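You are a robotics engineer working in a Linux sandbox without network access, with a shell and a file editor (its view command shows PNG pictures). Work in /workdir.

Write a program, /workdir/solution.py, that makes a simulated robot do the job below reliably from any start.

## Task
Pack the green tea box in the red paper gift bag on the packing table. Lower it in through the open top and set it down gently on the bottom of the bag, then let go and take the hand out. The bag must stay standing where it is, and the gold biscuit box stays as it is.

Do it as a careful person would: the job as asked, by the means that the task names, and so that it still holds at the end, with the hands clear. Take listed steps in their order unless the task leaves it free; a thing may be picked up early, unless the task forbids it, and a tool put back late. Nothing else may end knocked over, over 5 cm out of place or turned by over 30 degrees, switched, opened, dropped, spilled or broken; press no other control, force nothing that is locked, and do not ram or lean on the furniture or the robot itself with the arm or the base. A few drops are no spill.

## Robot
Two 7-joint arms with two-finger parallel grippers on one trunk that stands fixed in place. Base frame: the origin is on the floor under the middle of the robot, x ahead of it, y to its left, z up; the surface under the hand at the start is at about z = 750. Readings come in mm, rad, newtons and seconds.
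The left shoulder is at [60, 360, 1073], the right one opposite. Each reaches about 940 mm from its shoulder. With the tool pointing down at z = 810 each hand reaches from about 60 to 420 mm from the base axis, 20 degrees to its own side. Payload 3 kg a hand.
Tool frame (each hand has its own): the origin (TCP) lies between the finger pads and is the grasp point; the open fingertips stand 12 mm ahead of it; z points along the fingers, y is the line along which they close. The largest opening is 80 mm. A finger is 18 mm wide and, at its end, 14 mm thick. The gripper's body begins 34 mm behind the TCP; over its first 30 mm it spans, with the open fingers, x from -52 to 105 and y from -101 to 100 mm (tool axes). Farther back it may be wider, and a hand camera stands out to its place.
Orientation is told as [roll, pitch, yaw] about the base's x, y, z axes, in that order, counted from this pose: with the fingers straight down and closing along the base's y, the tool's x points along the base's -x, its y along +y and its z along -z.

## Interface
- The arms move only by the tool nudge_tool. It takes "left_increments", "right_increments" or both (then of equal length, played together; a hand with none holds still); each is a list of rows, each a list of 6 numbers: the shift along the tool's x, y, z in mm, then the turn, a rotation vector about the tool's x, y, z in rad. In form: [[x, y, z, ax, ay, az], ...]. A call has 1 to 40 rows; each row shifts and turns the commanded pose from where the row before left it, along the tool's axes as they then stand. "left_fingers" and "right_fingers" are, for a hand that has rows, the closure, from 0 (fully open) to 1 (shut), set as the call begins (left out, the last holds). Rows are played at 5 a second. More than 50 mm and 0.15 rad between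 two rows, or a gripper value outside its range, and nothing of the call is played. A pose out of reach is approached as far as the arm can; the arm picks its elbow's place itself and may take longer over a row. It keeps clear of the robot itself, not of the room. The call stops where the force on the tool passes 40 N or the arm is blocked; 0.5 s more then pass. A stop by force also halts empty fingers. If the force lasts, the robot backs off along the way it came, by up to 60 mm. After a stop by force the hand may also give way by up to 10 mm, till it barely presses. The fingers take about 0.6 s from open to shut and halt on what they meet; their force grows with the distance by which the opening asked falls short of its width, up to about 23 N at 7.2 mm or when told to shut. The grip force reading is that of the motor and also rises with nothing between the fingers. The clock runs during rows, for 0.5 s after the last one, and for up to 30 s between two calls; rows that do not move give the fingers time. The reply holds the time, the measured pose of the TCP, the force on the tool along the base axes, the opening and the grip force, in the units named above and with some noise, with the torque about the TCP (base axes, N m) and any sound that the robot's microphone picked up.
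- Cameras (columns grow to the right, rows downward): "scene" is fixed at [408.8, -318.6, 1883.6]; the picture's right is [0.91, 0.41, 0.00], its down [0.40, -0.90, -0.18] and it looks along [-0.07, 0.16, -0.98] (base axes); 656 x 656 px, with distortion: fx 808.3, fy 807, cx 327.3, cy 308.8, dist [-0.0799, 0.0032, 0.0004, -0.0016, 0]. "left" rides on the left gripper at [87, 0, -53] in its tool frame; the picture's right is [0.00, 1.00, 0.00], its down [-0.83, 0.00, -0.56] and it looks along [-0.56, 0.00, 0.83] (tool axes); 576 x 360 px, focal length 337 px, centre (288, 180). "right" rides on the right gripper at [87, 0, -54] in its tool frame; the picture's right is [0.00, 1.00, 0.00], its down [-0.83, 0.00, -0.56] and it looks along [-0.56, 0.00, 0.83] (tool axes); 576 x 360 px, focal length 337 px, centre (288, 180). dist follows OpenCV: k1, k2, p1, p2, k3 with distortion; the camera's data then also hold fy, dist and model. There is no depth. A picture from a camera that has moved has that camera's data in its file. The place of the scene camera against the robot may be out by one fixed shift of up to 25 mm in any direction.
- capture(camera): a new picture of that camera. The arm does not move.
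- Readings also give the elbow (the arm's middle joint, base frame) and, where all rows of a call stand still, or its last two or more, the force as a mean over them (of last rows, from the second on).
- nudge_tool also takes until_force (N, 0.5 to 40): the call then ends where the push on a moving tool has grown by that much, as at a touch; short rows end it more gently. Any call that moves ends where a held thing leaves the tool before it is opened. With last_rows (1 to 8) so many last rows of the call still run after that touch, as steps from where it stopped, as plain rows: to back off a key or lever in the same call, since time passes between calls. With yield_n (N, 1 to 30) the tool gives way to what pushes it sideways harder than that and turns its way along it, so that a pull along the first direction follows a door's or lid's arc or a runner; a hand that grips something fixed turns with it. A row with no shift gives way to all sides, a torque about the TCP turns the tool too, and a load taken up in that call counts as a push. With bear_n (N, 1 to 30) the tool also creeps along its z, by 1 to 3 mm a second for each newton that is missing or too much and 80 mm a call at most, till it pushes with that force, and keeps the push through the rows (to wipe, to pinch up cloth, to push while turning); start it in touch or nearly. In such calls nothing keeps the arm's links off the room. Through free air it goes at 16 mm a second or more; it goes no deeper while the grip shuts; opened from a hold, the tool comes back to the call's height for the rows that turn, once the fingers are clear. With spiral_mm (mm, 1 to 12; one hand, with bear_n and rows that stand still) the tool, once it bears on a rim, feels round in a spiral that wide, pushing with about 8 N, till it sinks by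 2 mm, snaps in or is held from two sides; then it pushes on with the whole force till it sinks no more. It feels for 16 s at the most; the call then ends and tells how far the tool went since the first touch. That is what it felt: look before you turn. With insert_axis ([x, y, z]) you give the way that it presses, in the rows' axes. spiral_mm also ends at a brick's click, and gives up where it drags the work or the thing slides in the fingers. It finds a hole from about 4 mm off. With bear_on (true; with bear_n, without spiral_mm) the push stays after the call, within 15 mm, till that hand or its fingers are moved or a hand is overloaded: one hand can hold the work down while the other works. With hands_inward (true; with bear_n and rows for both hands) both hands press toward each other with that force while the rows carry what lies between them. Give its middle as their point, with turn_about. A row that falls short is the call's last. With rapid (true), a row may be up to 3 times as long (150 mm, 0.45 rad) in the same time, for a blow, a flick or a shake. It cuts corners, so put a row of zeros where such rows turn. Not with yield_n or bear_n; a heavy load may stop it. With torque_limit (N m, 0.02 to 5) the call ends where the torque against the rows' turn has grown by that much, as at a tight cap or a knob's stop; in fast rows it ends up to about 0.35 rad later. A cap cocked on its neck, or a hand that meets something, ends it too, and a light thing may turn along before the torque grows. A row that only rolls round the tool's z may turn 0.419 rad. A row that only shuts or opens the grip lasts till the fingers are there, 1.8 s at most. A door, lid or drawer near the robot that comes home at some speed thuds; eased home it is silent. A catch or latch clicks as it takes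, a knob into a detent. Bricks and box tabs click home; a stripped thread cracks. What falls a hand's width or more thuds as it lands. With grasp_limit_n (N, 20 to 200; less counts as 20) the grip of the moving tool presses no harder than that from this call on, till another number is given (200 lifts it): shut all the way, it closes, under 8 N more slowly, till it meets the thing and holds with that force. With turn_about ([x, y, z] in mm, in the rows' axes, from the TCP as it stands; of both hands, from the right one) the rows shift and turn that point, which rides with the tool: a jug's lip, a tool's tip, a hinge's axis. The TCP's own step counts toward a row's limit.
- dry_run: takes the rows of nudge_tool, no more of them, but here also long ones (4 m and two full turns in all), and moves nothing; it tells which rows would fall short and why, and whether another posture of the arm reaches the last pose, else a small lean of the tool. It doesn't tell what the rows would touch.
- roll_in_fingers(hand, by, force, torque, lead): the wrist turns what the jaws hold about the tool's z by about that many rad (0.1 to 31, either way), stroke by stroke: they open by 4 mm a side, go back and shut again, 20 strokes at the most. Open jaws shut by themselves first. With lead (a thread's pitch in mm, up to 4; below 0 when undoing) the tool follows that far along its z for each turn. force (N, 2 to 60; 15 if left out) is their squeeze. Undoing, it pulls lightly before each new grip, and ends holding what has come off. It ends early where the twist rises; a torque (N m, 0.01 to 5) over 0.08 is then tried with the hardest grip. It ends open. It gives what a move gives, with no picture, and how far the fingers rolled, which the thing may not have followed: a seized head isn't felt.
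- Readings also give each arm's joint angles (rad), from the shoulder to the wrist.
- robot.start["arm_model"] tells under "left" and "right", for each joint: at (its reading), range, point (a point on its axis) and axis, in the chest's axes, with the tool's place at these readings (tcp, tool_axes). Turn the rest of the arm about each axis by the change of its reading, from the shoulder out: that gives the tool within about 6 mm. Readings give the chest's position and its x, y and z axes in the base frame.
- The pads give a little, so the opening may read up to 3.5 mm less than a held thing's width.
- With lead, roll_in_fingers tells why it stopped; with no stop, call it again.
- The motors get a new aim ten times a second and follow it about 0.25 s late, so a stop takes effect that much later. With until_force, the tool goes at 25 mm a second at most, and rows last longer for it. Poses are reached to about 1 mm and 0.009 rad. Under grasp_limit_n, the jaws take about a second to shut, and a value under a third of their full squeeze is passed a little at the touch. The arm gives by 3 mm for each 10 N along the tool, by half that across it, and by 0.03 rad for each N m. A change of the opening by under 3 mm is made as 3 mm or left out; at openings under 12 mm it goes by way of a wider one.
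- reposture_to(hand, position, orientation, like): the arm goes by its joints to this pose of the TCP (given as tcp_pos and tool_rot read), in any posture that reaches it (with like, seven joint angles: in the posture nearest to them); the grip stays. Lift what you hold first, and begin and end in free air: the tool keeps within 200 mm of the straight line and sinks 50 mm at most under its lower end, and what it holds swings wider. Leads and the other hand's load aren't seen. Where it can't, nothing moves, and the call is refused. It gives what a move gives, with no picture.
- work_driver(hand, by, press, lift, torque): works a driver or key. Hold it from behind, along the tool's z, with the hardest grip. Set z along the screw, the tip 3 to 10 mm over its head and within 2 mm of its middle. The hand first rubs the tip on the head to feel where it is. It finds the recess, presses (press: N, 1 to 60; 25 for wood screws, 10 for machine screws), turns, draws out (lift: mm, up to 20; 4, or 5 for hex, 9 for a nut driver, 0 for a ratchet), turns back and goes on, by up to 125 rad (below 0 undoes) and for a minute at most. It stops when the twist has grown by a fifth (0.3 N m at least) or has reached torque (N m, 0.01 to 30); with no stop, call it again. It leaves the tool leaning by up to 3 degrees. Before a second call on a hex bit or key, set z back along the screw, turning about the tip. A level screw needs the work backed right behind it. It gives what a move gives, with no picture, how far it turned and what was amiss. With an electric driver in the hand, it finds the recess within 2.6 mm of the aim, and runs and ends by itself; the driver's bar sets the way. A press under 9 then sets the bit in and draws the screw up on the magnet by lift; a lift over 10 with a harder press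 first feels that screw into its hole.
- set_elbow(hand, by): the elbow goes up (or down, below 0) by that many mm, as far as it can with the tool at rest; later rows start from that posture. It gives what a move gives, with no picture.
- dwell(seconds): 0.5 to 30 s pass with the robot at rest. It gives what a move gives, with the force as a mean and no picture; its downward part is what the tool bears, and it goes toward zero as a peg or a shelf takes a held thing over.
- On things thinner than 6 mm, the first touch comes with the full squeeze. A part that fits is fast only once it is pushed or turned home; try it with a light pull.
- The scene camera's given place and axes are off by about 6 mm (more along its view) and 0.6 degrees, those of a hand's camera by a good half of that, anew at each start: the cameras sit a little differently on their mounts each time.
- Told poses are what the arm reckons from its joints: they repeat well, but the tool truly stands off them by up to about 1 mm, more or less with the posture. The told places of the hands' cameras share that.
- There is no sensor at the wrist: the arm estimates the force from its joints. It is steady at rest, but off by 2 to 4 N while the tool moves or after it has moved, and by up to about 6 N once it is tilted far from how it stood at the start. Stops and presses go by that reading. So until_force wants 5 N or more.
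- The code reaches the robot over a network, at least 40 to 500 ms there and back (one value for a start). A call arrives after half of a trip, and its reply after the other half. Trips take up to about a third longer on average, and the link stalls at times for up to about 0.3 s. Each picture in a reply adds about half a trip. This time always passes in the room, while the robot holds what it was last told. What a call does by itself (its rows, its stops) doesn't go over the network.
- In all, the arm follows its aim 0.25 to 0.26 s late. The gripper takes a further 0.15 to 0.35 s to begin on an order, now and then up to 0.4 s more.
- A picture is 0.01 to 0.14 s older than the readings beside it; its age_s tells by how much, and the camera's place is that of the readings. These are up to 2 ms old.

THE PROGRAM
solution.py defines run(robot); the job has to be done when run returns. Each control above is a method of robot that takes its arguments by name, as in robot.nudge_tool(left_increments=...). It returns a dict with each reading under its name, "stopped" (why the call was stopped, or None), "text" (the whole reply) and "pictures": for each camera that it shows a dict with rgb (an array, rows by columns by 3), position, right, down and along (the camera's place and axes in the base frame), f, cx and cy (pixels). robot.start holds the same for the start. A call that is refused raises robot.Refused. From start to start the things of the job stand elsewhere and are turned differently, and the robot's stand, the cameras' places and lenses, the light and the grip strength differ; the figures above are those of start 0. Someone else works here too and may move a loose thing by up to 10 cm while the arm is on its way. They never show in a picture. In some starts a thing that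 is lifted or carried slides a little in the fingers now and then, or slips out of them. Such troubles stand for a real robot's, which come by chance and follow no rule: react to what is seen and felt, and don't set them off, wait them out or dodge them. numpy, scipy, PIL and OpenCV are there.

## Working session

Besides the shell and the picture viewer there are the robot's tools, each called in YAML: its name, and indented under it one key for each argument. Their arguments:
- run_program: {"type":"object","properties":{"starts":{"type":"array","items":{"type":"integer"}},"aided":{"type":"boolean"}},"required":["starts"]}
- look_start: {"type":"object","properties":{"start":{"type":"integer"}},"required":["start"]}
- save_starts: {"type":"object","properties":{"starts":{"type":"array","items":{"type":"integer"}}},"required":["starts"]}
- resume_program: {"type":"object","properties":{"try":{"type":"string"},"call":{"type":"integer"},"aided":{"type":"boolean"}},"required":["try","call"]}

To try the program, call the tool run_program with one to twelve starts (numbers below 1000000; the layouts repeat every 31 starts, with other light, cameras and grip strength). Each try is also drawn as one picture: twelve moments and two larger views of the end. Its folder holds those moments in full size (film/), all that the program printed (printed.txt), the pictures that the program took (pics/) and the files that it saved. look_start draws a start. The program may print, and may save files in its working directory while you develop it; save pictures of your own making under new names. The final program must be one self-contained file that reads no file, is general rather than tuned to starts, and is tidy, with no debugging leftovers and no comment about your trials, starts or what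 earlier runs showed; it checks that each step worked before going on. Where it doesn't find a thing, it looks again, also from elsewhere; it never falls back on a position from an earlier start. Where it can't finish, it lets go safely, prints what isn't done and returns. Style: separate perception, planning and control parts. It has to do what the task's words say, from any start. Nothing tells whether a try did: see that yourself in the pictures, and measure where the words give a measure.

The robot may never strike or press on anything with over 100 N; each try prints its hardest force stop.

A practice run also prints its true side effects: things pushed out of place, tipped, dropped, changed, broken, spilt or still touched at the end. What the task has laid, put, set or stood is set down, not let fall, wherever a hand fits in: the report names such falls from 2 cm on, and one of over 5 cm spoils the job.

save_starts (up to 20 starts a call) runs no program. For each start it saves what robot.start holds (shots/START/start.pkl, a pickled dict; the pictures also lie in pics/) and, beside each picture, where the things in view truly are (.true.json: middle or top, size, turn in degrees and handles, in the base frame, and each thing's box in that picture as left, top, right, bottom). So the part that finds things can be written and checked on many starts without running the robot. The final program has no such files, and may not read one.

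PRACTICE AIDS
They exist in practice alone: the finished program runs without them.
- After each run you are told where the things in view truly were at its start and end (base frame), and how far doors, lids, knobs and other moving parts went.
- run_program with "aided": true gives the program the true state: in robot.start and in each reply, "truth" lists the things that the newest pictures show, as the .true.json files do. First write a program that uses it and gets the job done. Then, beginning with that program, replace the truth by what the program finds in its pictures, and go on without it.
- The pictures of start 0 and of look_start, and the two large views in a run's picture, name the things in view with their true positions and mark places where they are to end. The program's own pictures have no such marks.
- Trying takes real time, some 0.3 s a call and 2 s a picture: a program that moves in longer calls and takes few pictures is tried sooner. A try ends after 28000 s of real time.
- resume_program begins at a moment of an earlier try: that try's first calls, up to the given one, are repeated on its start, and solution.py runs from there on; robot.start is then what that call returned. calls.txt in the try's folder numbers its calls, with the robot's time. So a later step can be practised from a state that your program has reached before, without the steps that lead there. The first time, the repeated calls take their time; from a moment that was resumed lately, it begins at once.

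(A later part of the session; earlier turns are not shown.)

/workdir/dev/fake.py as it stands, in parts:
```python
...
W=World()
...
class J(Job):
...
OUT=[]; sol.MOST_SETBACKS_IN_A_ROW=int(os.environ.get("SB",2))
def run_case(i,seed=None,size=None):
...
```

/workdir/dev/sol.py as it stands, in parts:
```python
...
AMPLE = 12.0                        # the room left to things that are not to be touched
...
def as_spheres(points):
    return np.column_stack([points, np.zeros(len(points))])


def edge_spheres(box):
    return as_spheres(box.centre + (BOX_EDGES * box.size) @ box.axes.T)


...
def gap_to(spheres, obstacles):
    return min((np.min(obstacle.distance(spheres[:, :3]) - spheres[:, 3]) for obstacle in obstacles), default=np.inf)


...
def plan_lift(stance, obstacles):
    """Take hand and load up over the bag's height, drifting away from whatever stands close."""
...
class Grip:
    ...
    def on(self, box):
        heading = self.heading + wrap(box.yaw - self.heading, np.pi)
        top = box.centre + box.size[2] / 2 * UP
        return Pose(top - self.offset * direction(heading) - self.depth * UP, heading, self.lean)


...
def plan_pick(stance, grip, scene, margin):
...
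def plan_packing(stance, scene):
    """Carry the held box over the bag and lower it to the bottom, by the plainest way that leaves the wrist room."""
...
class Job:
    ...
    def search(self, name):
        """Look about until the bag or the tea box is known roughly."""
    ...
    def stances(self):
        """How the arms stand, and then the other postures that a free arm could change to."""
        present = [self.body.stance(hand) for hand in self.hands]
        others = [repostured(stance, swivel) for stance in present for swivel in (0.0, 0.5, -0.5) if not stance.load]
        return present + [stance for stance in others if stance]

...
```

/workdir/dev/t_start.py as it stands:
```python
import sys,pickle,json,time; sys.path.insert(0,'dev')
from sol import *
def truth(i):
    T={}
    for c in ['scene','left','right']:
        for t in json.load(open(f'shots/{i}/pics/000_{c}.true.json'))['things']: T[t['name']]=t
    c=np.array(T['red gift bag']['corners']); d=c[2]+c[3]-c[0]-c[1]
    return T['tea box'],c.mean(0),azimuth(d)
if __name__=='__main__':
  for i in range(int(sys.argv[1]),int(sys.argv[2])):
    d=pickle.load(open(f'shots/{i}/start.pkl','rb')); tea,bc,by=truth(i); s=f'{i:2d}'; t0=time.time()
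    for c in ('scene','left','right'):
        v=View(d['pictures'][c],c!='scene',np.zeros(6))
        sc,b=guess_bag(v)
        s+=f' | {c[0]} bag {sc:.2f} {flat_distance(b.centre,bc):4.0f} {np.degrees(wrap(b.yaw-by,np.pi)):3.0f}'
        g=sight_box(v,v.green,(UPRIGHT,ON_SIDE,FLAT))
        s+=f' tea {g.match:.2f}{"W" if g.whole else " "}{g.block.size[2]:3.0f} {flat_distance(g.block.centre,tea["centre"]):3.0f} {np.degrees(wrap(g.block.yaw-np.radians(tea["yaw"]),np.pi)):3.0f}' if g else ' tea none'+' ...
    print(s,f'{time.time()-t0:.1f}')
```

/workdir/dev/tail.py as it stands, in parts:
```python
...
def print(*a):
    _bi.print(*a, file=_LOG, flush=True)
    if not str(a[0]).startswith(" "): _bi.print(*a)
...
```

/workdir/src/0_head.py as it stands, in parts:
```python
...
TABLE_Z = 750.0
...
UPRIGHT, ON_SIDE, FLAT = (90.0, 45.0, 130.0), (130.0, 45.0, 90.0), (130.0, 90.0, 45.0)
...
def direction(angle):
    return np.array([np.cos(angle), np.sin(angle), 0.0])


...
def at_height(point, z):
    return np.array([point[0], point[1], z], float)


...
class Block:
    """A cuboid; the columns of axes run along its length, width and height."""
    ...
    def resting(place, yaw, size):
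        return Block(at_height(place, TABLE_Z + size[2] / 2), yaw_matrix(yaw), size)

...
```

run_program:
  starts: [131,128,136,137,138,139,140,141,142,143,144,145]

```text
start 131: the program ran to its end; ended at 92 s after 27 calls; force stops 0; side effects: none; picture: runs/044_start131/film.png
truly, at the start (base frame, mm): tea box middle [378.0, 330.0, 815.0], turned -90.0 degrees; red gift bag middle [501.0, 50.0, 883.0]; red cord middle [437.0, 54.0, 1009.0]
truly, at the end (base frame, mm): tea box middle [481.0, -1.0, 816.0], turned 2.0 degrees; red gift bag middle [502.0, 50.0, 883.0]; red cord middle [437.0, 54.0, 1010.0]
Pack h130 r ln22 o28 w70 gap18
The tea box is packed in the bag.

start 128: the program ran to its end; ended at 77 s after 23 calls; force stops 0; side effects: none; picture: runs/044_start128/film.png
truly, at the start (base frame, mm): tea box middle [454.0, -18.0, 815.0], turned -41.0 degrees; red gift bag middle [501.0, -350.0, 883.0]; red cord middle [437.0, -346.0, 1009.0]
truly, at the end (base frame, mm): tea box middle [492.0, -295.0, 816.0], turned -8.0 degrees; red gift bag middle [501.0, -350.0, 883.0]; red cord middle [437.0, -346.0, 1009.0]
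Pack h130 r ln22 o28 w70 gap37
The tea box is packed in the bag.

start 136: the program ran to its end; ended at 150 s after 58 calls; force stops 0; side effects: none; picture: runs/044_start136/film.png
truly, at the start (base frame, mm): tea box middle [470.0, -90.0, 815.0], turned -94.0 degrees; red gift bag middle [501.0, -350.0, 883.0]; red cord middle [437.0, -346.0, 1009.0]; red cord middle [582.0, -355.0, 928.0]
truly, at the end (base frame, mm): tea box middle [489.0, -294.0, 816.0], turned -8.0 degrees; red gift bag middle [502.0, -350.0, 883.0]; red cord middle [437.0, -347.0, 1009.0]; red cord middle [583.0, -355.0, 928.0]
Move h130 l ln0 o0 w54 gap1 to [400. -30.]
Pack h130 r ln22 o28 w70 gap31
Setback: the box slipped out of the fingers.
Pack h130 r ln22 o28 w70 gap37
The tea box is packed in the bag.

start 137: the program ran to its end; ended at 87 s after 25 calls; force stops 0; side effects: none; picture: runs/044_start137/film.png
truly, at the start (base frame, mm): tea box middle [634.0, 85.0, 815.0], turned -143.0 degrees; red gift bag middle [501.0, -300.0, 883.0]; red cord middle [437.0, -296.0, 1009.0]; red cord middle [582.0, -305.0, 928.0]
truly, at the end (base frame, mm): tea box middle [490.0, -243.0, 816.0], turned -8.0 degrees; red gift bag middle [501.0, -300.0, 883.0]; red cord middle [437.0, -297.0, 1009.0]; red cord middle [582.0, -305.0, 928.0]
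Pack h130 r ln22 o28 w70 gap35
The tea box is packed in the bag.

start 138: the program ran to its end; ended at 78 s after 24 calls; force stops 0; side effects: none; picture: runs/044_start138/film.png
truly, at the start (base frame, mm): tea box middle [480.0, -5.0, 815.0], turned -148.0 degrees; red gift bag middle [501.0, -350.0, 883.0]; red cord middle [437.0, -346.0, 1009.0]; red cord middle [582.0, -355.0, 928.0]
truly, at the end (base frame, mm): tea box middle [491.0, -292.0, 816.0], turned 172.0 degrees; red gift bag middle [501.0, -350.0, 883.0]; red cord middle [437.0, -346.0, 1009.0]; red cord middle [582.0, -355.0, 928.0]
Pack h130 r ln22 o28 w70 gap69
The tea box is packed in the bag.

start 139: the program ran to its end; ended at 78 s after 25 calls; force stops 0; side effects: none; picture: runs/044_start139/film.png
truly, at the start (base frame, mm): tea box middle [582.0, 55.0, 815.0], turned 124.0 degrees; red gift bag middle [501.0, -350.0, 883.0]; red cord middle [437.0, -346.0, 1009.0]
truly, at the end (base frame, mm): tea box middle [487.0, -293.0, 816.0], turned 172.0 degrees; red gift bag middle [501.0, -350.0, 883.0]; red cord middle [437.0, -347.0, 1009.0]
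Pack h130 r ln22 o28 w70 gap93
The tea box is packed in the bag.

start 140: the program ran to its end; ended at 81 s after 24 calls; force stops 0; side effects: none; picture: runs/044_start140/film.png
truly, at the start (base frame, mm): tea box middle [584.0, 335.0, 815.0], turned -165.0 degrees; red gift bag middle [501.0, -50.0, 883.0]; red cord middle [437.0, -46.0, 1009.0]
truly, at the end (base frame, mm): tea box middle [490.0, 5.0, 816.0], turned 172.0 degrees; red gift bag middle [501.0, -50.0, 883.0]; red cord middle [437.0, -46.0, 1009.0]
Pack h130 l ln22 o28 w54 gap9
The tea box is packed in the bag.

start 141: the program ran to its end; ended at 138 s after 55 calls; force stops 0; side effects: none; picture: runs/044_start141/film.png
truly, at the start (base frame, mm): tea box middle [589.0, -96.0, 815.0], turned -111.0 degrees; red gift bag middle [501.0, -350.0, 883.0]; red cord middle [437.0, -346.0, 1009.0]; red cord middle [582.0, -355.0, 928.0]
truly, at the end (base frame, mm): tea box middle [490.0, -294.0, 816.0], turned -8.0 degrees; red gift bag middle [501.0, -350.0, 883.0]; red cord middle [437.0, -347.0, 1009.0]; red cord middle [582.0, -355.0, 928.0]
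Move h130 r ln-20 o18 w70 gap12 to [556.4 -13.2]
Pack h130 r ln22 o28 w70 gap17
Setback: the box slipped out of the fingers.
Pack h130 r ln22 o28 w70 gap32
The tea box is packed in the bag.

start 142: the program ran to its end; ended at 75 s after 25 calls; force stops 0; side effects: none; picture: runs/044_start142/film.png
truly, at the start (base frame, mm): tea box middle [567.0, 50.0, 815.0], turned 155.0 degrees; red gift bag middle [501.0, -300.0, 883.0]; red cord middle [437.0, -296.0, 1009.0]; red cord middle [582.0, -305.0, 928.0]
truly, at the end (base frame, mm): tea box middle [488.0, -247.0, 816.0], turned 172.0 degrees; red gift bag middle [501.0, -300.0, 883.0]; red cord middle [437.0, -297.0, 1009.0]; red cord middle [582.0, -305.0, 928.0]
Pack h130 r ln22 o28 w70 gap40
The tea box is packed in the bag.

start 143: the program ran to its end; ended at 149 s after 52 calls; force stops 0; side effects: none; picture: runs/044_start143/film.png
truly, at the start (base frame, mm): tea box middle [493.0, 326.0, 815.0], turned 110.0 degrees; red gift bag middle [501.0, 50.0, 883.0]; red cord middle [437.0, 54.0, 1009.0]
truly, at the end (base frame, mm): tea box middle [487.0, -3.0, 816.0], turned 2.0 degrees; red gift bag middle [501.0, 50.0, 883.0]; red cord middle [437.0, 54.0, 1009.0]
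Move h130 l ln-35 o0 w70 gap39 to [520. 360.]
Pack h130 l ln22 o28 w70 gap23
The tea box is packed in the bag.

start 144: the program ran to its end; ended at 89 s after 28 calls; force stops 0; side effects: none; picture: runs/044_start144/film.png
truly, at the start (base frame, mm): tea box middle [319.0, -120.0, 815.0], turned -90.0 degrees; red gift bag middle [501.0, -400.0, 883.0]; red cord middle [437.0, -396.0, 1009.0]
truly, at the end (base frame, mm): tea box middle [488.0, -345.0, 816.0], turned 172.0 degrees; red gift bag middle [501.0, -400.0, 883.0]; red cord middle [436.0, -397.0, 1009.0]
Pack h130 r ln22 o28 w70 gap24
The tea box is packed in the bag.

start 145: the program ran to its end; ended at 78 s after 24 calls; force stops 0; side effects: none; picture: runs/044_start145/film.png
truly, at the start (base frame, mm): tea box middle [566.0, 319.0, 815.0], turned -164.0 degrees; red gift bag middle [501.0, -50.0, 883.0]; red cord middle [437.0, -46.0, 1009.0]
truly, at the end (base frame, mm): tea box middle [495.0, 4.0, 816.0], turned 172.0 degrees; red gift bag middle [503.0, -50.0, 883.0]; red cord middle [439.0, -46.0, 1010.0]
Pack h130 l ln22 o28 w70 gap59
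The tea box is packed in the bag.
```

```bash
cd /workdir; python3 - <<'E'
import glob,re
import numpy as np
for f in sorted(glob.glob('runs/0[234]*/log.txt')):
    L=open(f).read().split('\n'); step=''; slip=None; last=None
    for l in L:
        m=re.search(r'sight_box: tea \[(.*?)\] y\S+ m(\S+) True',l)
        if m and float(m[2])>0.8: last=np.array(m[1].split(),float)
        if re.match('Pack|Move|Tip|Drag',l):
            if slip is not None and last is not None:
                p,h=slip; d=last[:2]-p[:2]; c,s=np.cos(h),np.sin(h)
                print(f[5:17],step,f"up{p[2]-871:.0f} along{d@[c,s]-28:.0f} across{d@[-s,c]:.0f} h{2*(last[2]-750):.0f}")
            step=l[:9]; slip=None
        m=re.match(r'  t(\d+) ([lr]) (\d+)r \[(.*?)\] hd(\S+) ln(\S+) w(\S+)',l)
        if m and 'held thing left' in l: slip=(np.array(m[4].split(),float),np.radians(float(m[5]))); last=None
E
```

```text
029_start14/ Pack h130 up41 along-10 across-2 h130
029_start17/ Pack h130 up39 along-5 across-2 h130
029_start17/ Pack h130 up54 along-13 across-0 h130
029_start2/l Pack h130 up180 along-133 across3 h90
031_start32/ Pack h130 up59 along-19 across-6 h130
038_start32/ Pack h130 up60 along-24 across8 h130
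038_start32/ Pack h130 up55 along-27 across-2 h130
038_start32/ Pack h130 up341 along-140 across-114 h90
039_start5/l Pack h130 up54 along-12 across7 h130
039_start5/l Pack h130 up42 along-11 across0 h130
039_start5/l Pack h130 up156 along-79 across-18 h130
039_start6/l Pack h130 up342 along-124 across-138 h90
040_start2/l Pack h130 up60 along-45 across6 h130
040_start25/ Pack h130 up61 along-43 across-1 h130
042_start105 Move h130 up27 along-39 across-17 h130
042_start110 Pack h130 up341 along-74 across134 h45
042_start110 Move h90  up96 along-27 across-0 h130
042_start110 Pack h130 up59 along-22 across-1 h130
042_start123 Pack h130 up40 along-18 across0 h130
043_start126 Pack h130 up156 along-29 across-106 h45
043_start126 Move h90  up-5 along-2 across-2 h90
043_start131 Pack h130 up341 along-158 across97 h45
043_start131 Pack h130 up60 along-40 across1 h130
043_start131 Pack h130 up49 along-15 across-1 h130
043_start131 Pack h130 up48 along-12 across1 h130
043_start131 Pack h130 up227 along-95 across100 h45
043_start131 Move h90  up2 along-14 across3 h90
043_start131 Pack h130 up341 along-150 across1 h90
043_start131 Move h90  up333 along-28 across142 h45
043_start135 Pack h130 up60 along-59 across7 h130
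044_start136 Pack h130 up51 along-15 across-0 h130
044_start141 Pack h130 up79 along-29 across10 h130
```

```bash
cd /workdir; cat > dev/t_fall.py <<'E'
import sys; sys.path.insert(0,'dev')
import fake, sol
from fake import *
rng=np.random.default_rng(0)
def risk(box,h):
    hit=np.zeros(4); N=150
    for _ in range(N):
        up=min(rng.uniform(100,480),340); a=direction(h); c=direction(h+np.pi/2)
        p=box.centre-0.42*up*a*rng.uniform(0.6,1.1); B=[Block.resting(box.centre+(p-box.centre)*s,h,ON_SIDE) for s in (0.5,1)]
        if rng.uniform()<0.6: s=rng.choice([-1,1])*rng.uniform(70,140); B+=[Block.resting(p+s*c*k,h,FLAT) for k in (0.5,1)]
        sp=np.vstack([edge_spheres(b) for b in B]); q=(sp[:,:3]-W.origin)@W.axes
        hit+=[gap_to(sp,[W.gold])<-5,gap_to(sp,W.others[:2])<-3,gap_to(sp,[W.bag.block])<-15,q[:,0].min()<-350]
    return hit/N
TOT=[]
ch=J.choose_step
def choose(s):
    st=ch(s)
    if isinstance(st,Pack):
        g=st.pick.grip; box=s.scene.tea; h=g.on(box).heading; alt=False
        for stance in s.stances():
            if stance.chain.hand in s.packers:
                for o in (70,54):
                    pick=plan_pick(stance,replace(g,heading=g.heading+np.pi,opening=o),s.scene,AMPLE); lift=pick and plan_lift(pick.loaded,s.scene.bystanders)
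                    alt=alt or bool(lift and plan_packing(lift.end,s.scene))
        r=[risk(box,h),risk(box,h+np.pi)]; room=[gap_to(as_spheres([at_height(box.centre-120*direction(x),TABLE_Z)]),s.scene.bystanders) for x in (h,h+np.pi)]
        OUT.append(f"now {(r[0]*100).round()} room{room[0]:.0f} alt{int(alt)} {(r[1]*100).round()} room{room[1]:.0f}")
        TOT.append([r[0],r[1] if alt and room[1]>room[0] else r[0], r[1] if alt and r[1][:2].sum()<r[0][:2].sum() else r[0]])
    return st
J.choose_step=choose
for i in range(31): run_case(i)
print((np.mean(TOT,axis=0)*100).round())
E
OMP_NUM_THREADS=1 python3 dev/t_fall.py | sed 's/Move.*(up[^)]*) |/M/' | cut -c1-170
```

```text
 0 [333. -70.] y-90 h130: Pack r ln22 o28 w70 g32 0s | now [13.  2.  0.  2.] room125 alt1 [11.  0. 27.  0.] room90 | OK 1s
 1 [813. 361.] y45 h130: rep0.6 | Pack l ln22 o28 w70 g39 0s | now [5. 1. 0. 5.] room121 alt0 [25.  0. 35.  8.] room101 | OK 1s
 2 [ 479. -167.] y-75 h130: M Pack r ln22 o28 w70 g20 0s | now [0. 4. 1. 0.] room59 alt1 [68.  0. 31.  0.] room0 | OK 2s
 3 [629. 339.] y38 h130: Pack l ln22 o28 w70 g39 0s | now [7. 3. 6. 0.] room111 alt1 [19.  0.  0.  0.] room123 | OK 1s
 4 [454. -18.] y-41 h130: Pack r ln22 o28 w70 g37 0s | now [0. 9. 0. 0.] room92 alt1 [ 1.  0. 35.  0.] room68 | OK 1s
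 5 [559. 332.] y30 h130: Pack l ln22 o28 w70 g23 0s | now [3. 3. 0. 0.] room129 alt0 [36.  7. 19.  0.] room70 | OK 1s
 6 [746.  35.] y-29 h130: M Pack r ln22 o28 w70 g68 0s | now [ 0.  4. 22.  0.] room97 alt1 [26.  0.  0.  0.] room56 | OK 2s
 7 [378. 330.] y-90 h130: Pack r ln22 o28 w70 g17 0s | now [11.  5.  0.  0.] room80 alt0 [15.  0. 27.  0.] room47 | OK 1s
 8 [397. -20.] y-90 h130: Pack r ln22 o28 w70 g28 0s | now [13.  4.  0.  0.] room61 alt0 [15.  0. 31.  0.] room76 | OK 1s
 9 [638. 140.] y-45 h130: M Pack r ln22 o28 w70 g27 0s | now [ 0. 56.  0.  0.] room15 alt1 [72.  1.  0.  0.] room0 | OK 2s
10 [731. 359.] y-70 h130: Pack l ln22 o28 w70 g17 0s | now [0. 0. 0. 0.] room134 alt0 [29.  0.  0.  0.] room19 | OK 1s
11 [ 453. -154.] y70 h130: M Pack r ln22 o28 w70 g65 0s | now [ 0.  0. 35.  4.] room97 alt0 [1. 1. 0. 0.] room44 | OK 2s
12 [470. -90.] y86 h130: M Pack r ln22 o28 w70 g50 0s | now [ 6. 13.  0.  0.] room77 alt1 [14.  0. 27.  0.] room65 | OK 3s
13 [634.  85.] y37 h130: Pack r ln22 o28 w70 g36 0s | now [0. 0. 0. 0.] room168 alt0 [27.  1.  7.  0.] room75 | OK 1s
14 [480.  -5.] y32 h130: Pack r ln22 o28 w70 g68 0s | now [ 0.  0. 24.  0.] room101 alt0 [0. 8. 0. 0.] room106 | OK 1s
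15 [582.  55.] y-56 h130: Pack r ln22 o28 w70 g83 0s | now [ 0. 16.  0.  0.] room30 alt1 [13.  0.  5.  0.] room76 | OK 1s
16 [584. 335.] y15 h130: Pack l ln22 o28 w54 g12 0s | now [17.  1.  3.  0.] room56 alt0 [8. 0. 0. 0.] room107 | OK 1s
17 [589. -96.] y69 h130: M Pack r ln22 o28 w70 g54 0s | now [ 5.  0. 62.  0.] room23 alt0 [18.  3.  0.  0.] room113 | rep0.1 | OK 2s
18 [567.  50.] y-25 h130: Pack r ln22 o28 w70 g44 0s | now [0. 9. 0. 0.] room10 alt1 [7. 0. 8. 0.] room74 | OK 1s
19 [493. 326.] y-70 h130: M Pack l ln22 o28 w70 g24 0s | now [31.  0. 75.  0.] room12 alt0 [0. 3. 0. 0.] room6 | OK 2s
20 [ 319. -120.] y-90 h130: Pack r ln22 o28 w70 g40 0s | now [12.  0. 22. 11.] room104 alt0 [13.  2.  0.  5.] room119 | rep0.3 | OK 1s
21 [566. 319.] y16 h130: Pack l ln22 o28 w70 g60 0s | now [ 0.  5. 11.  0.] room76 alt1 [30.  0.  0.  0.] room62 | OK 1s
22 [632.   4.] y43 h130: Pack r ln22 o28 w70 g28 0s | now [0. 0. 0. 0.] room211 alt0 [32.  2.  8.  0.] room87 | OK 1s
23 [591. 124.] y88 h130: Pack r ln22 o28 w70 g51 0s | now [ 0. 33.  0.  0.] room62 alt0 [54.  1.  0.  0.] room19 | OK 1s
24 [515. 140.] y67 h130: M Pack r ln22 o28 w70 g43 0s | now [ 0.  0. 13.  4.] room123 alt1 [7. 3. 0. 0.] room45 | OK 2s
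25 [356. 330.] y-90 h130: Pack r ln22 o28 w70 g27 0s | now [15.  4.  0.  0.] room102 alt0 [11.  0. 28.  0.] room69 | OK 1s
26 [331. -70.] y-90 h130: Pack r ln22 o28 w70 g32 0s | now [24.  1.  0.  1.] room112 alt1 [15.  0. 29.  1.] room92 | OK 1s
27 [ 314. -120.] y-90 h130: Pack r ln22 o28 w70 g46 0s | now [17.  0. 23.  9.] room108 alt0 [14.  0.  0. 12.] room114 | rep0.2 | OK 1s
28 [538. 642.] y-83 h130: Pack l ln22 o28 w70 g21 0s | now [100.   0.   4.   0.] room8 alt0 [ 0. 15.  0.  0.] room38 | OK 1s
29 [593. -32.] y65 h130: Pack r ln22 o28 w70 g21 0s | now [0. 2. 0. 0.] room146 alt0 [34.  0. 57.  0.] room24 | rep0.3 | OK 1s
30 [524. -60.] y-26 h130: M Pack r ln22 o28 w70 g19 0s | now [92.  0. 31.  0.] room0 alt1 [0. 3. 0. 0.] room84 | OK 2s
[[12.  6. 11.  1.]
 [10.  5. 10.  1.]
 [10.  4. 14.  1.]]
```

```bash
cd /workdir; ls; wc -l src/*; cat src/0_head.py src/1_perception.py
```

```text
dev
pics
runs
shots
solution.py
src
start0
  194 src/0_head.py
  384 src/1_perception.py
  664 src/2_planning.py
  132 src/3_control.py
  341 src/4_job.py
 1715 total
"""Pack the green tea box in the red paper gift bag.

The hand with its camera is as wide as the bag's mouth, and the bag is deeper than the hand is long.
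So the box is gripped near one upper corner with the hand leaning towards its camera: the lean keeps
the forearm above the rim and lets the hand enter one side after the other. It goes in beside the
cord handle, which hangs into the middle of the bag.

Lengths are in mm, angles in rad, places in the base frame. The parts: shapes, perception, planning,
control, and the job itself.
"""
from copy import copy
from dataclasses import dataclass, replace
from functools import cached_property
from itertools import accumulate, islice, product, tee

import cv2
import numpy as np
from scipy.ndimage import map_coordinates
from scipy.optimize import least_squares
from scipy.spatial.distance import cdist
from scipy.spatial.transform import Rotation

# ======================================================================================================
# Shapes
# ======================================================================================================

HANDS = ("left", "right")
UP = np.array([0.0, 0.0, 1.0])
TABLE_Z = 750.0
RIM_Z = TABLE_Z + 296.0     # where the pale lining meets the red edge
BAG_SIZE = (368.0, 166.0, 305.0)

# Length, width and height of a box as it stands upright, lies on its narrow side or lies flat.
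UPRIGHT, ON_SIDE, FLAT = (90.0, 45.0, 130.0), (130.0, 45.0, 90.0), (130.0, 90.0, 45.0)

# The rim from above, anticlockwise: x along the bag, y away from the robot. The ends are folded in.
HALF_RIM = np.array([[0, -73], [75, -70], [150, -68], [182, -69.5], [171.5, -35], [161, 0], [171.5, 35],
                     [182, 68.5], [150, 69.5], [75, 76], [0, 80.5]])
RIM_OUTLINE = np.vstack([HALF_RIM, HALF_RIM[-2:0:-1] * [-1, 1]])


def direction(angle):
    return np.array([np.cos(angle), np.sin(angle), 0.0])


def yaw_matrix(angle):
    cos, sin = np.cos(angle), np.sin(angle)
    return np.array([[cos, -sin, 0.0], [sin, cos, 0.0], [0.0, 0.0, 1.0]])


def turn_matrix(vector):
    return cv2.Rodrigues(np.asarray(vector, float))[0]


def turn_vector(matrix):
    return Rotation.from_matrix(matrix).as_rotvec()


def azimuth(vector):
    return float(np.arctan2(vector[1], vector[0]))


def wrap(angle, period=2 * np.pi):
    return (angle + period / 2) % period - period / 2


def at_height(point, z):
    return np.array([point[0], point[1], z], float)


def flat_distance(a, b):
    return float(np.hypot(a[0] - b[0], a[1] - b[1]))


@dataclass(frozen=True, eq=False)
class Frame:
    """A measured tool pose; the columns of axes are the tool's x, y and z."""
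    point: np.ndarray
    axes: np.ndarray


@dataclass(frozen=True, eq=False)
class Pose:
    """A tool pose, told by how it differs from one with the fingers straight down.

    heading is the azimuth of the side that carries the camera; lean tilts the wrist to that side, and
    roll tilts it to the right of that.
    """
    point: np.ndarray
    heading: float
    lean: float
    roll: float = 0.0

    @cached_property
    def axes(self):
        return yaw_matrix(self.heading) @ turn_matrix([0, self.lean, 0]) @ turn_matrix([np.pi + self.roll, 0, 0])

    @staticmethod
    def of(frame):
        heading, lean, roll = Rotation.from_matrix(frame.axes).as_euler("ZYX")
        return Pose(frame.point, heading, lean, wrap(roll - np.pi))

    def shifted(self, shift):
        return replace(self, point=self.point + shift)

    def raised_to(self, z):
        return replace(self, point=at_height(self.point, z))

    def backed(self, distance):
        return self.shifted(-distance * self.axes[:, 2])

    def going_with(self, box, moved):
        """The pose that is to the moved box what this one is to the box."""
        turn = wrap(moved.yaw - box.yaw, np.pi)
        return replace(self, point=moved.centre + yaw_matrix(turn) @ (self.point - box.centre), heading=self.heading + turn)

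    def towards(self, goal, share, swing):
        """That share of the way to the goal, on which the heading turns by swing in all."""
        return Pose(self.point + share * (goal.point - self.point), self.heading + share * swing,
                    self.lean + share * (goal.lean - self.lean), self.roll + share * (goal.roll - self.roll))

    def steps_to(self, goal, shift, turn):
        """Even steps to the goal, none longer than shift and turn; the heading takes the short way."""
        swing = wrap(goal.heading - self.heading)
        angle = np.linalg.norm([swing, goal.lean - self.lean, goal.roll - self.roll])
        count = max(1, int(np.ceil(max(np.linalg.norm(goal.point - self.point) / shift, angle / turn))))
        return [self.towards(goal, share, swing) for share in np.arange(1, count + 1) / count]


@dataclass(frozen=True, eq=False)
class Block:
    """A cuboid; the columns of axes run along its length, width and height."""
    centre: np.ndarray
    axes: np.ndarray
    size: tuple

    SIGNS = np.array(list(product((-0.5, 0.5), repeat=3)))

    @staticmethod
    def resting(place, yaw, size):
        return Block(at_height(place, TABLE_Z + size[2] / 2), yaw_matrix(yaw), size)

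    @property
    def yaw(self):
        return azimuth(self.axes[:, 0])

    @property
    def corners(self):
        return self.centre + (self.SIGNS * self.size) @ self.axes.T

    def distance(self, points):
        """Signed distance of points from the surface."""
        beyond = np.abs((points - self.centre) @ self.axes) - np.array(self.size) / 2
        return np.linalg.norm(np.maximum(beyond, 0), axis=-1) + np.minimum(beyond.max(axis=-1), 0)

    def seen_from(self, tool):
        """The same cuboid in the frame of a tool."""
        return Block((self.centre - tool.point) @ tool.axes, tool.axes.T @ self.axes, self.size)

    def carried_by(self, tool):
        """The inverse of seen_from."""
        return Block(tool.point + tool.axes @ self.centre, tool.axes @ self.axes, self.size)


@dataclass(frozen=True, eq=False)
class Bag:
    """The standing bag: the middle of its rim and the direction of its length."""
    centre: np.ndarray
    yaw: float

    def point(self, along, across, height):
        return at_height(self.centre, TABLE_Z) + yaw_matrix(self.yaw) @ [along, across, height]

    @property
    def rim(self):
        return self.centre + RIM_OUTLINE @ yaw_matrix(self.yaw)[:, :2].T

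    @property
    def rim_points(self):
        return np.linspace(self.rim, np.roll(self.rim, -1, axis=0), 8, endpoint=False).reshape(-1, 3)

    @property
    def block(self):
        return Block.resting(self.centre, self.yaw, BAG_SIZE)

    def holds(self, box):
        return self.block.distance(box.centre) < -20.0


def displacement(thing, other, radius):
    """How far the ends of a box or bag of that half length lie from those of the other."""
    return flat_distance(thing.centre, other.centre) + radius * abs(wrap(thing.yaw - other.yaw, np.pi))


# ======================================================================================================
# Perception
# ======================================================================================================

MOUNT_SPREAD = np.array([2.0, 2.0, 4.0, 0.002, 0.002, 0.004])   # how far a camera may sit off its told place
FINGER_LINE = 0.22        # a hand camera sees its own fingers below this many focal lengths under the centre
GLOSS_SINE = 0.7          # an upright printed face mirrors the table unless it is seen more steeply than this
PAD_OUTLINE = np.array([[10, 0, 7.8], [10, 8.5, 7.8], [10, 8.5, -7], [10, 7.5, -7], [1, 7.5, -7]])
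PAD_EDGES = ((0, 1), (1, 2), (3, 4))
WORKSPACE = ((100.0, 1200.0), (-1050.0, 1050.0))


class View:
    """One picture with its camera, and maps of the colours that matter."""

    def __init__(self, picture, on_hand, mount):
        self.origin = np.array(picture["position"], float)
        self.axes = Rotation.from_matrix(np.column_stack([picture[k] for k in ("right", "down", "along")])).as_matrix()
        self.mount = mount
        self.lens = np.array([[picture["f"], 0, picture["cx"]],
                              [0, picture.get("fy", picture["f"]), picture["cy"]], [0, 0, 1]], float)
        self.distortion = np.array(picture.get("dist", np.zeros(5)), float)
        self.height, self.width = picture["rgb"].shape[:2]
        self.free_rows = min(self.height, int(picture["cy"] + FINGER_LINE * picture["f"])) if on_hand else self.height

        light = np.log(cv2.GaussianBlur(picture["rgb"].astype(np.float32), (0, 0), 0.7) + 4)
        self.brightness = light[..., 1]
        self.redness, self.blueness = light[..., 0] - light[..., 1], light[..., 2] - light[..., 1]
        wood = (np.abs(self.redness - 0.2) < 0.12) & (np.abs(self.blueness + 0.55) < 0.25)
        self.wood_blueness = float(np.median(self.blueness[wood])) if wood.sum() > 500 else -0.55
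        self.magenta = self.redness + 0.5 * self.blueness
        vivid = np.clip(np.minimum(-self.magenta - 0.2, -self.redness + 0.05) / 0.4, 0, 1)
        in_glare = np.clip(np.minimum(-self.redness, 0.3 - self.blueness) / 0.25, 0, 1)
        near_vivid = cv2.dilate(cv2.erode((vivid > 0.5).astype(np.uint8), np.ones((3, 3))), np.ones((63, 63)))
        self.green = np.maximum(vivid, in_glare * near_vivid)
        self.gold = (np.clip((self.wood_blueness - self.blueness - 0.12) / 0.36, 0, 1)
                     * np.clip((0.65 - self.redness) / 0.2, 0, 1) * np.clip((self.redness + 0.05) / 0.15, 0, 1))
        self.red = (self.redness > 0.5) & (self.magenta > 0.2)
        self.paper = (self.blueness > -0.42) & (np.abs(self.redness - 0.03) < 0.15)
        self.warmth = np.clip(self.redness - 0.3 * self.blueness, 0, 0.9)

    def mounted(self, mount):
        view = copy(self)
        view.mount = mount
        return view

    def frame(self, mount=None):
        """The camera's origin and axes, corrected for how it sits on its mount."""
        mount = self.mount if mount is None else mount
        return self.origin + self.axes @ mount[:3], self.axes @ turn_matrix(mount[3:])

    def project(self, points, mount=None):
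        """Pixels of points; far outside the picture for what is behind or beside the camera."""
        origin, axes = self.frame(mount)
        local = (points - origin) @ axes
        x, y = np.clip(local[:, :2] / np.maximum(local[:, 2:], 1.0), -50, 50).T
        k1, k2, p1, p2, k3 = self.distortion
        r = np.minimum(x * x + y * y, 1.0)
        scale = 1 + r * (k1 + r * (k2 + r * k3))
        near = r < 1.0
        u = x * scale + near * (2 * p1 * x * y + p2 * (r + 2 * x * x))
        v = y * scale + near * (2 * p2 * x * y + p1 * (r + 2 * y * y))
        return np.column_stack([u, v]) * np.diag(self.lens)[:2] + self.lens[:2, 2] - 0.5

    def on_level(self, pixels, z):
        """Where the rays of the pixels meet the level z."""
        origin, axes = self.frame()
        flat = cv2.undistortPoints(np.reshape(pixels, (-1, 1, 2)) + 0.5, self.lens, self.distortion)[:, 0]
        rays = np.column_stack([flat, np.ones(len(flat))]) @ axes.T
        return origin + rays * ((z - origin[2]) / np.minimum(rays[:, 2:], -1e-3))

    def shows(self, pixels, margin=0.0, rows=None):
        limit = np.array([self.width, rows or self.free_rows]) - 1 - margin
        return np.all((pixels >= margin) & (pixels <= limit), axis=-1)

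    @staticmethod
    def sample(image, pixels):
        return map_coordinates(np.asarray(image, np.float32), [pixels[..., 1], pixels[..., 0]], order=1, mode="nearest")


def in_workspace(point):
    return all(low < value < high for value, (low, high) in zip(point, WORKSPACE))


def level_grid(cell, z, border=0.0):
    """Points all over the workspace at that height, by x and y."""
    xs, ys = (np.arange(low - border, high + border, cell) for low, high in WORKSPACE)
    return np.stack(np.meshgrid(xs, ys, [z], indexing="ij"), axis=-1)[:, :, 0]


# ---- Fitting outlines to edges -----------------------------------------------------------------------

@dataclass
class Outline:
    """Samples on the edges of a model, each a weighted mean of the model's vertices."""
    weights: np.ndarray
    pixels: np.ndarray
    normals: np.ndarray

    @staticmethod
    def of(view, vertices, edges, count):
        """Sample each edge (from, to, a point on its inner side) count(from, to) times; the normals point outward."""
        weights, tangents, insides = [np.zeros((0, len(vertices)))], [np.zeros((0, 3))], [np.zeros((0, 3))]
        for a, b, inside in edges:
            share = np.linspace(0, 1, 2 * count(a, b) + 1)[1::2]
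            rows = np.zeros((len(share), len(vertices)))
            rows[:, a], rows[:, b] = 1 - share, share
            weights.append(rows)
            tangents.append(np.tile(vertices[b] - vertices[a], (len(share), 1)))
            insides.append(np.tile(inside, (len(share), 1)))
        weights, tangents, insides = np.vstack(weights), np.vstack(tangents), np.vstack(insides)
        points = weights @ vertices
        pixels = view.project(points)
        normals = (view.project(points + 0.01 * tangents) - pixels)[:, ::-1] * [1, -1]
        normals /= np.linalg.norm(normals, axis=1, keepdims=True) + 1e-9
        inward = view.project(points + 0.01 * (insides - points)) - pixels
        normals *= -np.sign(np.sum(normals * inward, axis=1, keepdims=True))
        return Outline(weights, pixels, normals)

    def select(self, keep):
        return Outline(self.weights[keep], self.pixels[keep], self.normals[keep])

    def snapped(self, image, reach, least_step):
        """The samples moved along their normals to where the image rises most; those without an edge go."""
        offsets = np.arange(-reach - 2, reach + 2.1, 0.5)
        line = self.pixels[:, None] + offsets[:, None] * self.normals[:, None]
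        beside = self.normals[:, None, ::-1] * [1, -1]
        profile = sum(View.sample(image, line + k * beside) for k in (-1, 0, 1)) / 3
        step, offsets = profile[:, 6:] - profile[:, :-6], offsets[3:-3]
        best = np.argmax((step * (1 - 0.3 * np.abs(offsets) / reach))[:, 1:-1], axis=1) + 1
        before, peak, after = (step[np.arange(len(best)), best + k] for k in (-1, 0, 1))
        refined = offsets[best] + np.clip(0.25 * (after - before) / np.maximum(2 * peak - before - after, 1e-6), -0.5, 0.5)
        return Outline(self.weights, self.pixels + refined[:, None] * self.normals, self.normals).select(peak > least_step)

    def misfit(self, view, vertices, mount=None):
        return np.sum((view.project(self.weights @ vertices, mount) - self.pixels) * self.normals, axis=1)


def robust(misfit, scale):
    """Residuals whose squares grow only slowly beyond scale."""
    return np.sign(misfit) * scale * np.sqrt(np.log1p((misfit / scale) ** 2))


def solve(residuals, start, spread):
    """Least squares for a correction that is expected to stay within spread of zero."""
    scaled = least_squares(lambda x: np.concatenate([residuals(x * spread), x]), start / spread, method="lm", max_nfev=400)
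    return scaled.x * spread


# ---- The hand camera's place on its mount ------------------------------------------------------------

def fit_mount(view, tool, opening):
    """The correction to a hand camera's told place that puts the black finger pads where it sees them, or None."""
    pad = PAD_OUTLINE + [0, opening / 2, 0]
    pads = [tool.point + (pad * [1, side, 1]) @ tool.axes.T for side in (1, -1)]
    vertices = np.vstack(pads)
    edges = [(len(pad) * k + a, len(pad) * k + b, pads[k].mean(axis=0)) for k in (0, 1) for a, b in PAD_EDGES]
    outline = Outline.of(view, vertices, edges, lambda a, b: 12)

    def contrast(mount):
        pixels = view.project(outline.weights @ vertices, mount)
        outside, inside = (view.sample(view.brightness, pixels + k * outline.normals) for k in (4, -4))
        return np.clip(outside - inside, -0.7, 0.7).sum()

    across, along = np.arange(-7.5, 8, 1.5), np.arange(-12, 13, 3)
    mount = max((np.array([*shift, 0, 0, 0]) for shift in product(across, across, along)), key=contrast)
    for reach in (6, 4, 3):
        outline = Outline.of(view.mounted(mount), vertices, edges, lambda a, b: 12)
        found = outline.select(view.shows(outline.pixels, 3, view.height)).snapped(view.brightness, reach, 0.2)
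        mount = solve(lambda x: robust(found.misfit(view, vertices, x), reach / 4), mount, MOUNT_SPREAD)
    return mount if np.sum(np.abs(found.misfit(view, vertices, mount)) < 1.0) > 36 else None


# ---- Boxes -------------------------------------------------------------------------------------------

def faces_shown(view, block):
    """By corner and axis, whether that face is in sight, and whether it shows the box's colour for sure."""
    eye, size = (view.frame()[0] - block.centre) @ block.axes, np.array(block.size)
    ahead = 2 * Block.SIGNS * eye - size / 2
    glossy = (size == size.min()) & (np.abs(block.axes[2]) < 0.7)
    return ahead > 0, ahead > glossy * GLOSS_SINE * np.linalg.norm(eye)


def silhouette(view, block):
    """The edges of a box that bound its colour in the picture."""
    (in_sight, coloured), corners, edges = faces_shown(view, block), block.corners, []
    for a, (axis, step) in product(range(8), enumerate((4, 2, 1))):
        faces = [other for other in range(3) if other != axis and in_sight[a, other]]
        if not a & step and len(faces) == 1 and coloured[a, faces[0]]:
            edges.append((a, a + step, corners[coloured[:, faces[0]]].mean(axis=0)))
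    pixels = view.project(corners)
    return Outline.of(view, corners, edges, lambda a, b: int(np.clip(np.linalg.norm(pixels[a] - pixels[b]) / 3, 1, 120)))


def fit_block(view, colour, make_block, spread, reaches, rows=None):
    """Fit make_block(x) to the border of a colour; gives the block and how many samples were (matched, in view)."""
    x = np.zeros(len(spread))
    for reach in reaches:
        outline = silhouette(view, make_block(x))
        outline = outline.select(view.shows(outline.pixels, 3, rows))
        edges = outline.snapped(-colour, reach, 0.25)
        if len(edges.pixels) < 10:
            return make_block(x), 0, len(outline.pixels)
        x = solve(lambda y: robust(edges.misfit(view, make_block(y).corners), reach / 3), x, np.array(spread))
    block = make_block(x)
    return block, int(np.sum(np.abs(edges.misfit(view, block.corners)) < reaches[-1] / 2)), len(outline.pixels)


def drawn(view, block, faces):
    """The mask of where the picture would show those faces, each given as a choice of corners."""
    mask = np.zeros((view.height, view.width), np.uint8)
    corners = np.round(view.project(block.corners) * 8).astype(np.int32)
    for face in faces:
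        if face.any():
            cv2.fillConvexPoly(mask, cv2.convexHull(corners[face]), 1, shift=3)
    return mask[:view.free_rows] > 0


def overlap(view, block, blob):
    """How well a box and a patch of its colour cover each other, from 0 to 1."""
    coloured, whole = drawn(view, block, faces_shown(view, block)[1].T), drawn(view, block, [np.ones(8, bool)])
    blob = blob[:view.free_rows]
    return np.sum(whole & blob) / max(np.sum(coloured | blob), 1)


def colour_blobs(view, colour):
    """The patches of a colour that could be a box within reach, as (mask, middle pixel), the largest first."""
    mask = cv2.morphologyEx((colour > 0.5).astype(np.uint8), cv2.MORPH_OPEN, np.ones((3, 3)))
    mask = cv2.morphologyEx(mask, cv2.MORPH_CLOSE, np.ones((5, 5)))
    mask[view.free_rows:] = 0
    count, labels, stats, middles = cv2.connectedComponentsWithStats(mask)
    blobs = []
    for i in sorted(range(1, count), key=lambda i: -stats[i, cv2.CC_STAT_AREA]):
        place = view.on_level(middles[i], TABLE_Z + 70)[0]
        area = stats[i, cv2.CC_STAT_AREA] * (np.linalg.norm(place - view.origin) / view.lens[0, 0]) ** 2
        if in_workspace(place) and 1200 < area < 60000:
            blobs.append((labels == i, middles[i]))
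    return blobs[:4]


@dataclass
class Sighting:
    block: Block
    match: float      # 0 to 1: how well the cuboid explains the picture
    whole: bool       # all of it lies in the picture


def sight_box(view, colour, sizes):
    """The best explanation of a colour in the picture by a box resting on the table, or None."""
    sightings = []
    for (blob, middle), size in product(colour_blobs(view, colour), sizes):
        places = view.on_level(np.array([middle, middle]), TABLE_Z + size[2] * np.array([[0.6], [0.9]]))
        guesses = [Block.resting(place, yaw, size) for place in places for yaw in np.arange(0, np.pi, np.pi / 18)]
        for guess in sorted(guesses, key=lambda block: -overlap(view, block, blob))[:2]:
            sighting = refit_box(view, colour, guess)
            sighting.match = (sighting.match + overlap(view, sighting.block, blob)) / 2
            sightings.append(sighting)
    return max(sightings, key=lambda s: s.match, default=None)


def best_box(sightings, least_match):
    """The box of the best sighting that is good enough, or None; one that is cut off counts for less."""
    good = [sighting for sighting in sightings if sighting and sighting.match > least_match]
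    return max(good, key=lambda sighting: sighting.match + 0.3 * sighting.whole).block if good else None


def refit_box(view, colour, guess, reaches=(10, 6, 3)):
    """Fit the place and turn of a resting box, starting from a guess."""
    def moved(x):
        return Block.resting(guess.centre[:2] + x[:2], guess.yaw + x[2], guess.size)

    block, matched, in_view = fit_block(view, colour, moved, (20.0, 20.0, 0.3), reaches)
    return Sighting(block, matched / max(in_view, 30), bool(view.shows(view.project(block.corners), 2).all()))


def sight_held_box(view, tool, expected):
    """The box between the fingers, in the tool's frame, or None; it can only slide and swing in their plane."""
    def moved(x):
        swing = turn_matrix([0, x[3], 0])
        return Block(swing @ expected.centre + x[:3], swing @ expected.axes, expected.size).carried_by(tool)

    block, matched, in_view = fit_block(view, view.green, moved, (10.0, 3.0, 10.0, 0.2), (90, 60, 40, 20, 10, 6), view.height)
    return block.seen_from(tool) if matched > max(0.5 * in_view, 30) else None


# ---- The bag -----------------------------------------------------------------------------------------

def guess_bag(view):
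    """Search the level of the rim for a red line round a pale inside; gives (score, bag)."""
    cell, half = 6.0, 36
    grid = level_grid(cell, RIM_Z, 200.0)
    pixels = view.project(grid.reshape(-1, 3))
    seen = view.shows(pixels)

    ridge = cv2.morphologyEx(view.redness, cv2.MORPH_TOPHAT, np.ones((7, 7))) > 0.15
    red = (view.red | (ridge & (view.redness > 0.28))).astype(np.uint8)
    border = cv2.dilate(red, np.ones((7, 7))) & cv2.dilate(view.paper.astype(np.uint8), np.ones((9, 9)))
    line, inside = ((view.sample(image, pixels) * seen).reshape(grid.shape[:2]).astype(np.float32)
                    for image in (border, view.paper - 0.7 - view.red))
    line = cv2.GaussianBlur(cv2.dilate(line, np.ones((2, 2)), anchor=(0, 0)), (0, 0), 0.8)

    best = (-np.inf, None)
    for yaw in np.arange(0, np.pi, np.pi / 45):
        corners = np.round((RIM_OUTLINE @ yaw_matrix(yaw)[:2, :2].T / cell + half)[:, ::-1]).astype(np.int32)
        ring, area = np.zeros((2, 2 * half + 1, 2 * half + 1), np.float32)
        cv2.polylines(ring, [corners], True, 1)
        cv2.fillPoly(area, [corners], 1)
        score = cv2.filter2D(line, -1, ring / ring.sum()) + 0.6 * cv2.filter2D(inside, -1, area / area.sum())
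        if score.max() > best[0]:
            centre = grid[np.unravel_index(np.argmax(score), score.shape)]
            best = (float(score.max()), Bag(centre, yaw if direction(yaw + np.pi / 2) @ centre > 0 else yaw - np.pi))
    return best


@dataclass
class RimFit:
    bag: Bag
    match: float      # the share of the rim in view that was found where the fit has it
    length: float     # how much of the rim was found there
    ends: float       # how much of that lies on the folded ends, which fix the place along the bag


def fit_rim(view, guess, reaches=(14, 9, 5, 3), spacing=5.0):
    """Fit the bag's place to the line where its lining ends, starting from a guess."""
    def moved(x):
        return Bag(guess.centre + [x[0], x[1], 0], guess.yaw + x[2])

    hidden = cv2.dilate((view.green > 0.5).astype(np.uint8), np.ones((9, 9)))
    x = np.zeros(3)
    for reach in reaches:
        rim = moved(x).rim
        edges = [(i, (i + 1) % len(rim), rim.mean(axis=0)) for i in range(len(rim))]
        outline = Outline.of(view, rim, edges, lambda a, b: round(np.linalg.norm(rim[a] - rim[b]) / spacing))
        outline = outline.select(view.shows(outline.pixels, 4) & (view.sample(hidden, outline.pixels) < 0.5))
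        found = outline.snapped(view.warmth, reach, 0.1)
        if len(found.pixels) < 10:
            return RimFit(guess, 0.0, 0.0, 0.0)
        x = solve(lambda y: robust(found.misfit(view, moved(y).rim), reach / 3), x, np.array([30.0, 30.0, 0.2]))
    good = np.abs(found.misfit(view, moved(x).rim)) < 2.5
    on_ends = found.weights @ (np.abs(RIM_OUTLINE[:, 1]) < 60) > 0
    return RimFit(moved(x), good.sum() / len(outline.pixels), spacing * good.sum(), spacing * np.sum(good & on_ends))


def shows_in_place(view, bag):
    """Whether the little of the rim that a close picture shows, a piece of an end among it, lies where it should."""
    fit = fit_rim(view, bag, (20, 12, 6, 4), 1.5)
    return fit.match > 0.85 and fit.ends > 5 and displacement(fit.bag, bag, 100.0) < 10


# ---- The table ---------------------------------------------------------------------------------------

def plain_wood(view):
    """The mask of where a picture shows the table's wood, smooth and of the same hue as round about."""
    wood = (view.redness > 0.05) & (view.redness < 0.45) & (np.abs(view.blueness - view.wood_blueness) < 0.3)
    smooth = cv2.morphologyEx(view.brightness, cv2.MORPH_GRADIENT, np.ones((3, 3))) < 0.3
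    hue = np.clip(128 + 400 * cv2.GaussianBlur(view.magenta, (0, 0), 2), 0, 255).astype(np.uint8)
    other_wood = cv2.morphologyEx(cv2.subtract(hue, cv2.medianBlur(hue, 71)), cv2.MORPH_OPEN, np.ones((9, 9))) > 18
    return cv2.erode((wood & smooth & ~other_wood).astype(np.uint8), np.ones((3, 3)))


class Clutter:
    """Whatever may lie round the tea box: it fills the space, as high as small things get, that no picture sees through."""
    CELL, LEVELS = 5.0, TABLE_Z + np.array([0.0, 20.0, 35.0, 55.0, 85.0])

    def __init__(self, views, tea):
        grid = level_grid(self.CELL, TABLE_Z)
        points, woods = grid.reshape(-1, 3), [plain_wood(view) for view in views]
        self.corner, self.rooms = grid[0, 0, :2], []
        free = (tea.distance(points) < 20.0).reshape(grid.shape[:2]).astype(np.uint8)
        for level in self.LEVELS[:-1]:
            for view, wood in zip(views, woods):
                pixels = view.project(points + (level - TABLE_Z) * UP)
                free |= (view.shows(pixels) & (view.sample(wood, pixels) > 0.5)).reshape(free.shape)
            free = cv2.morphologyEx(cv2.morphologyEx(free, cv2.MORPH_CLOSE, np.ones((3, 3))), cv2.MORPH_OPEN, np.ones((5, 5)))
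            patches = cv2.connectedComponents(free, connectivity=4)[1]
            free = (patches == patches.flat[np.argmin(tea.distance(points + UP))]).astype(np.uint8)
            self.rooms.append(self.CELL * cv2.distanceTransform(free, cv2.DIST_L2, 5))

    def distance(self, points):
        cells = (points[:, :2] - self.corner).T / self.CELL
        return np.min([np.hypot(map_coordinates(room, cells, order=1), np.maximum(points[:, 2] - top, 0))
                       for room, top in zip(self.rooms, self.LEVELS[1:])], axis=0)
```

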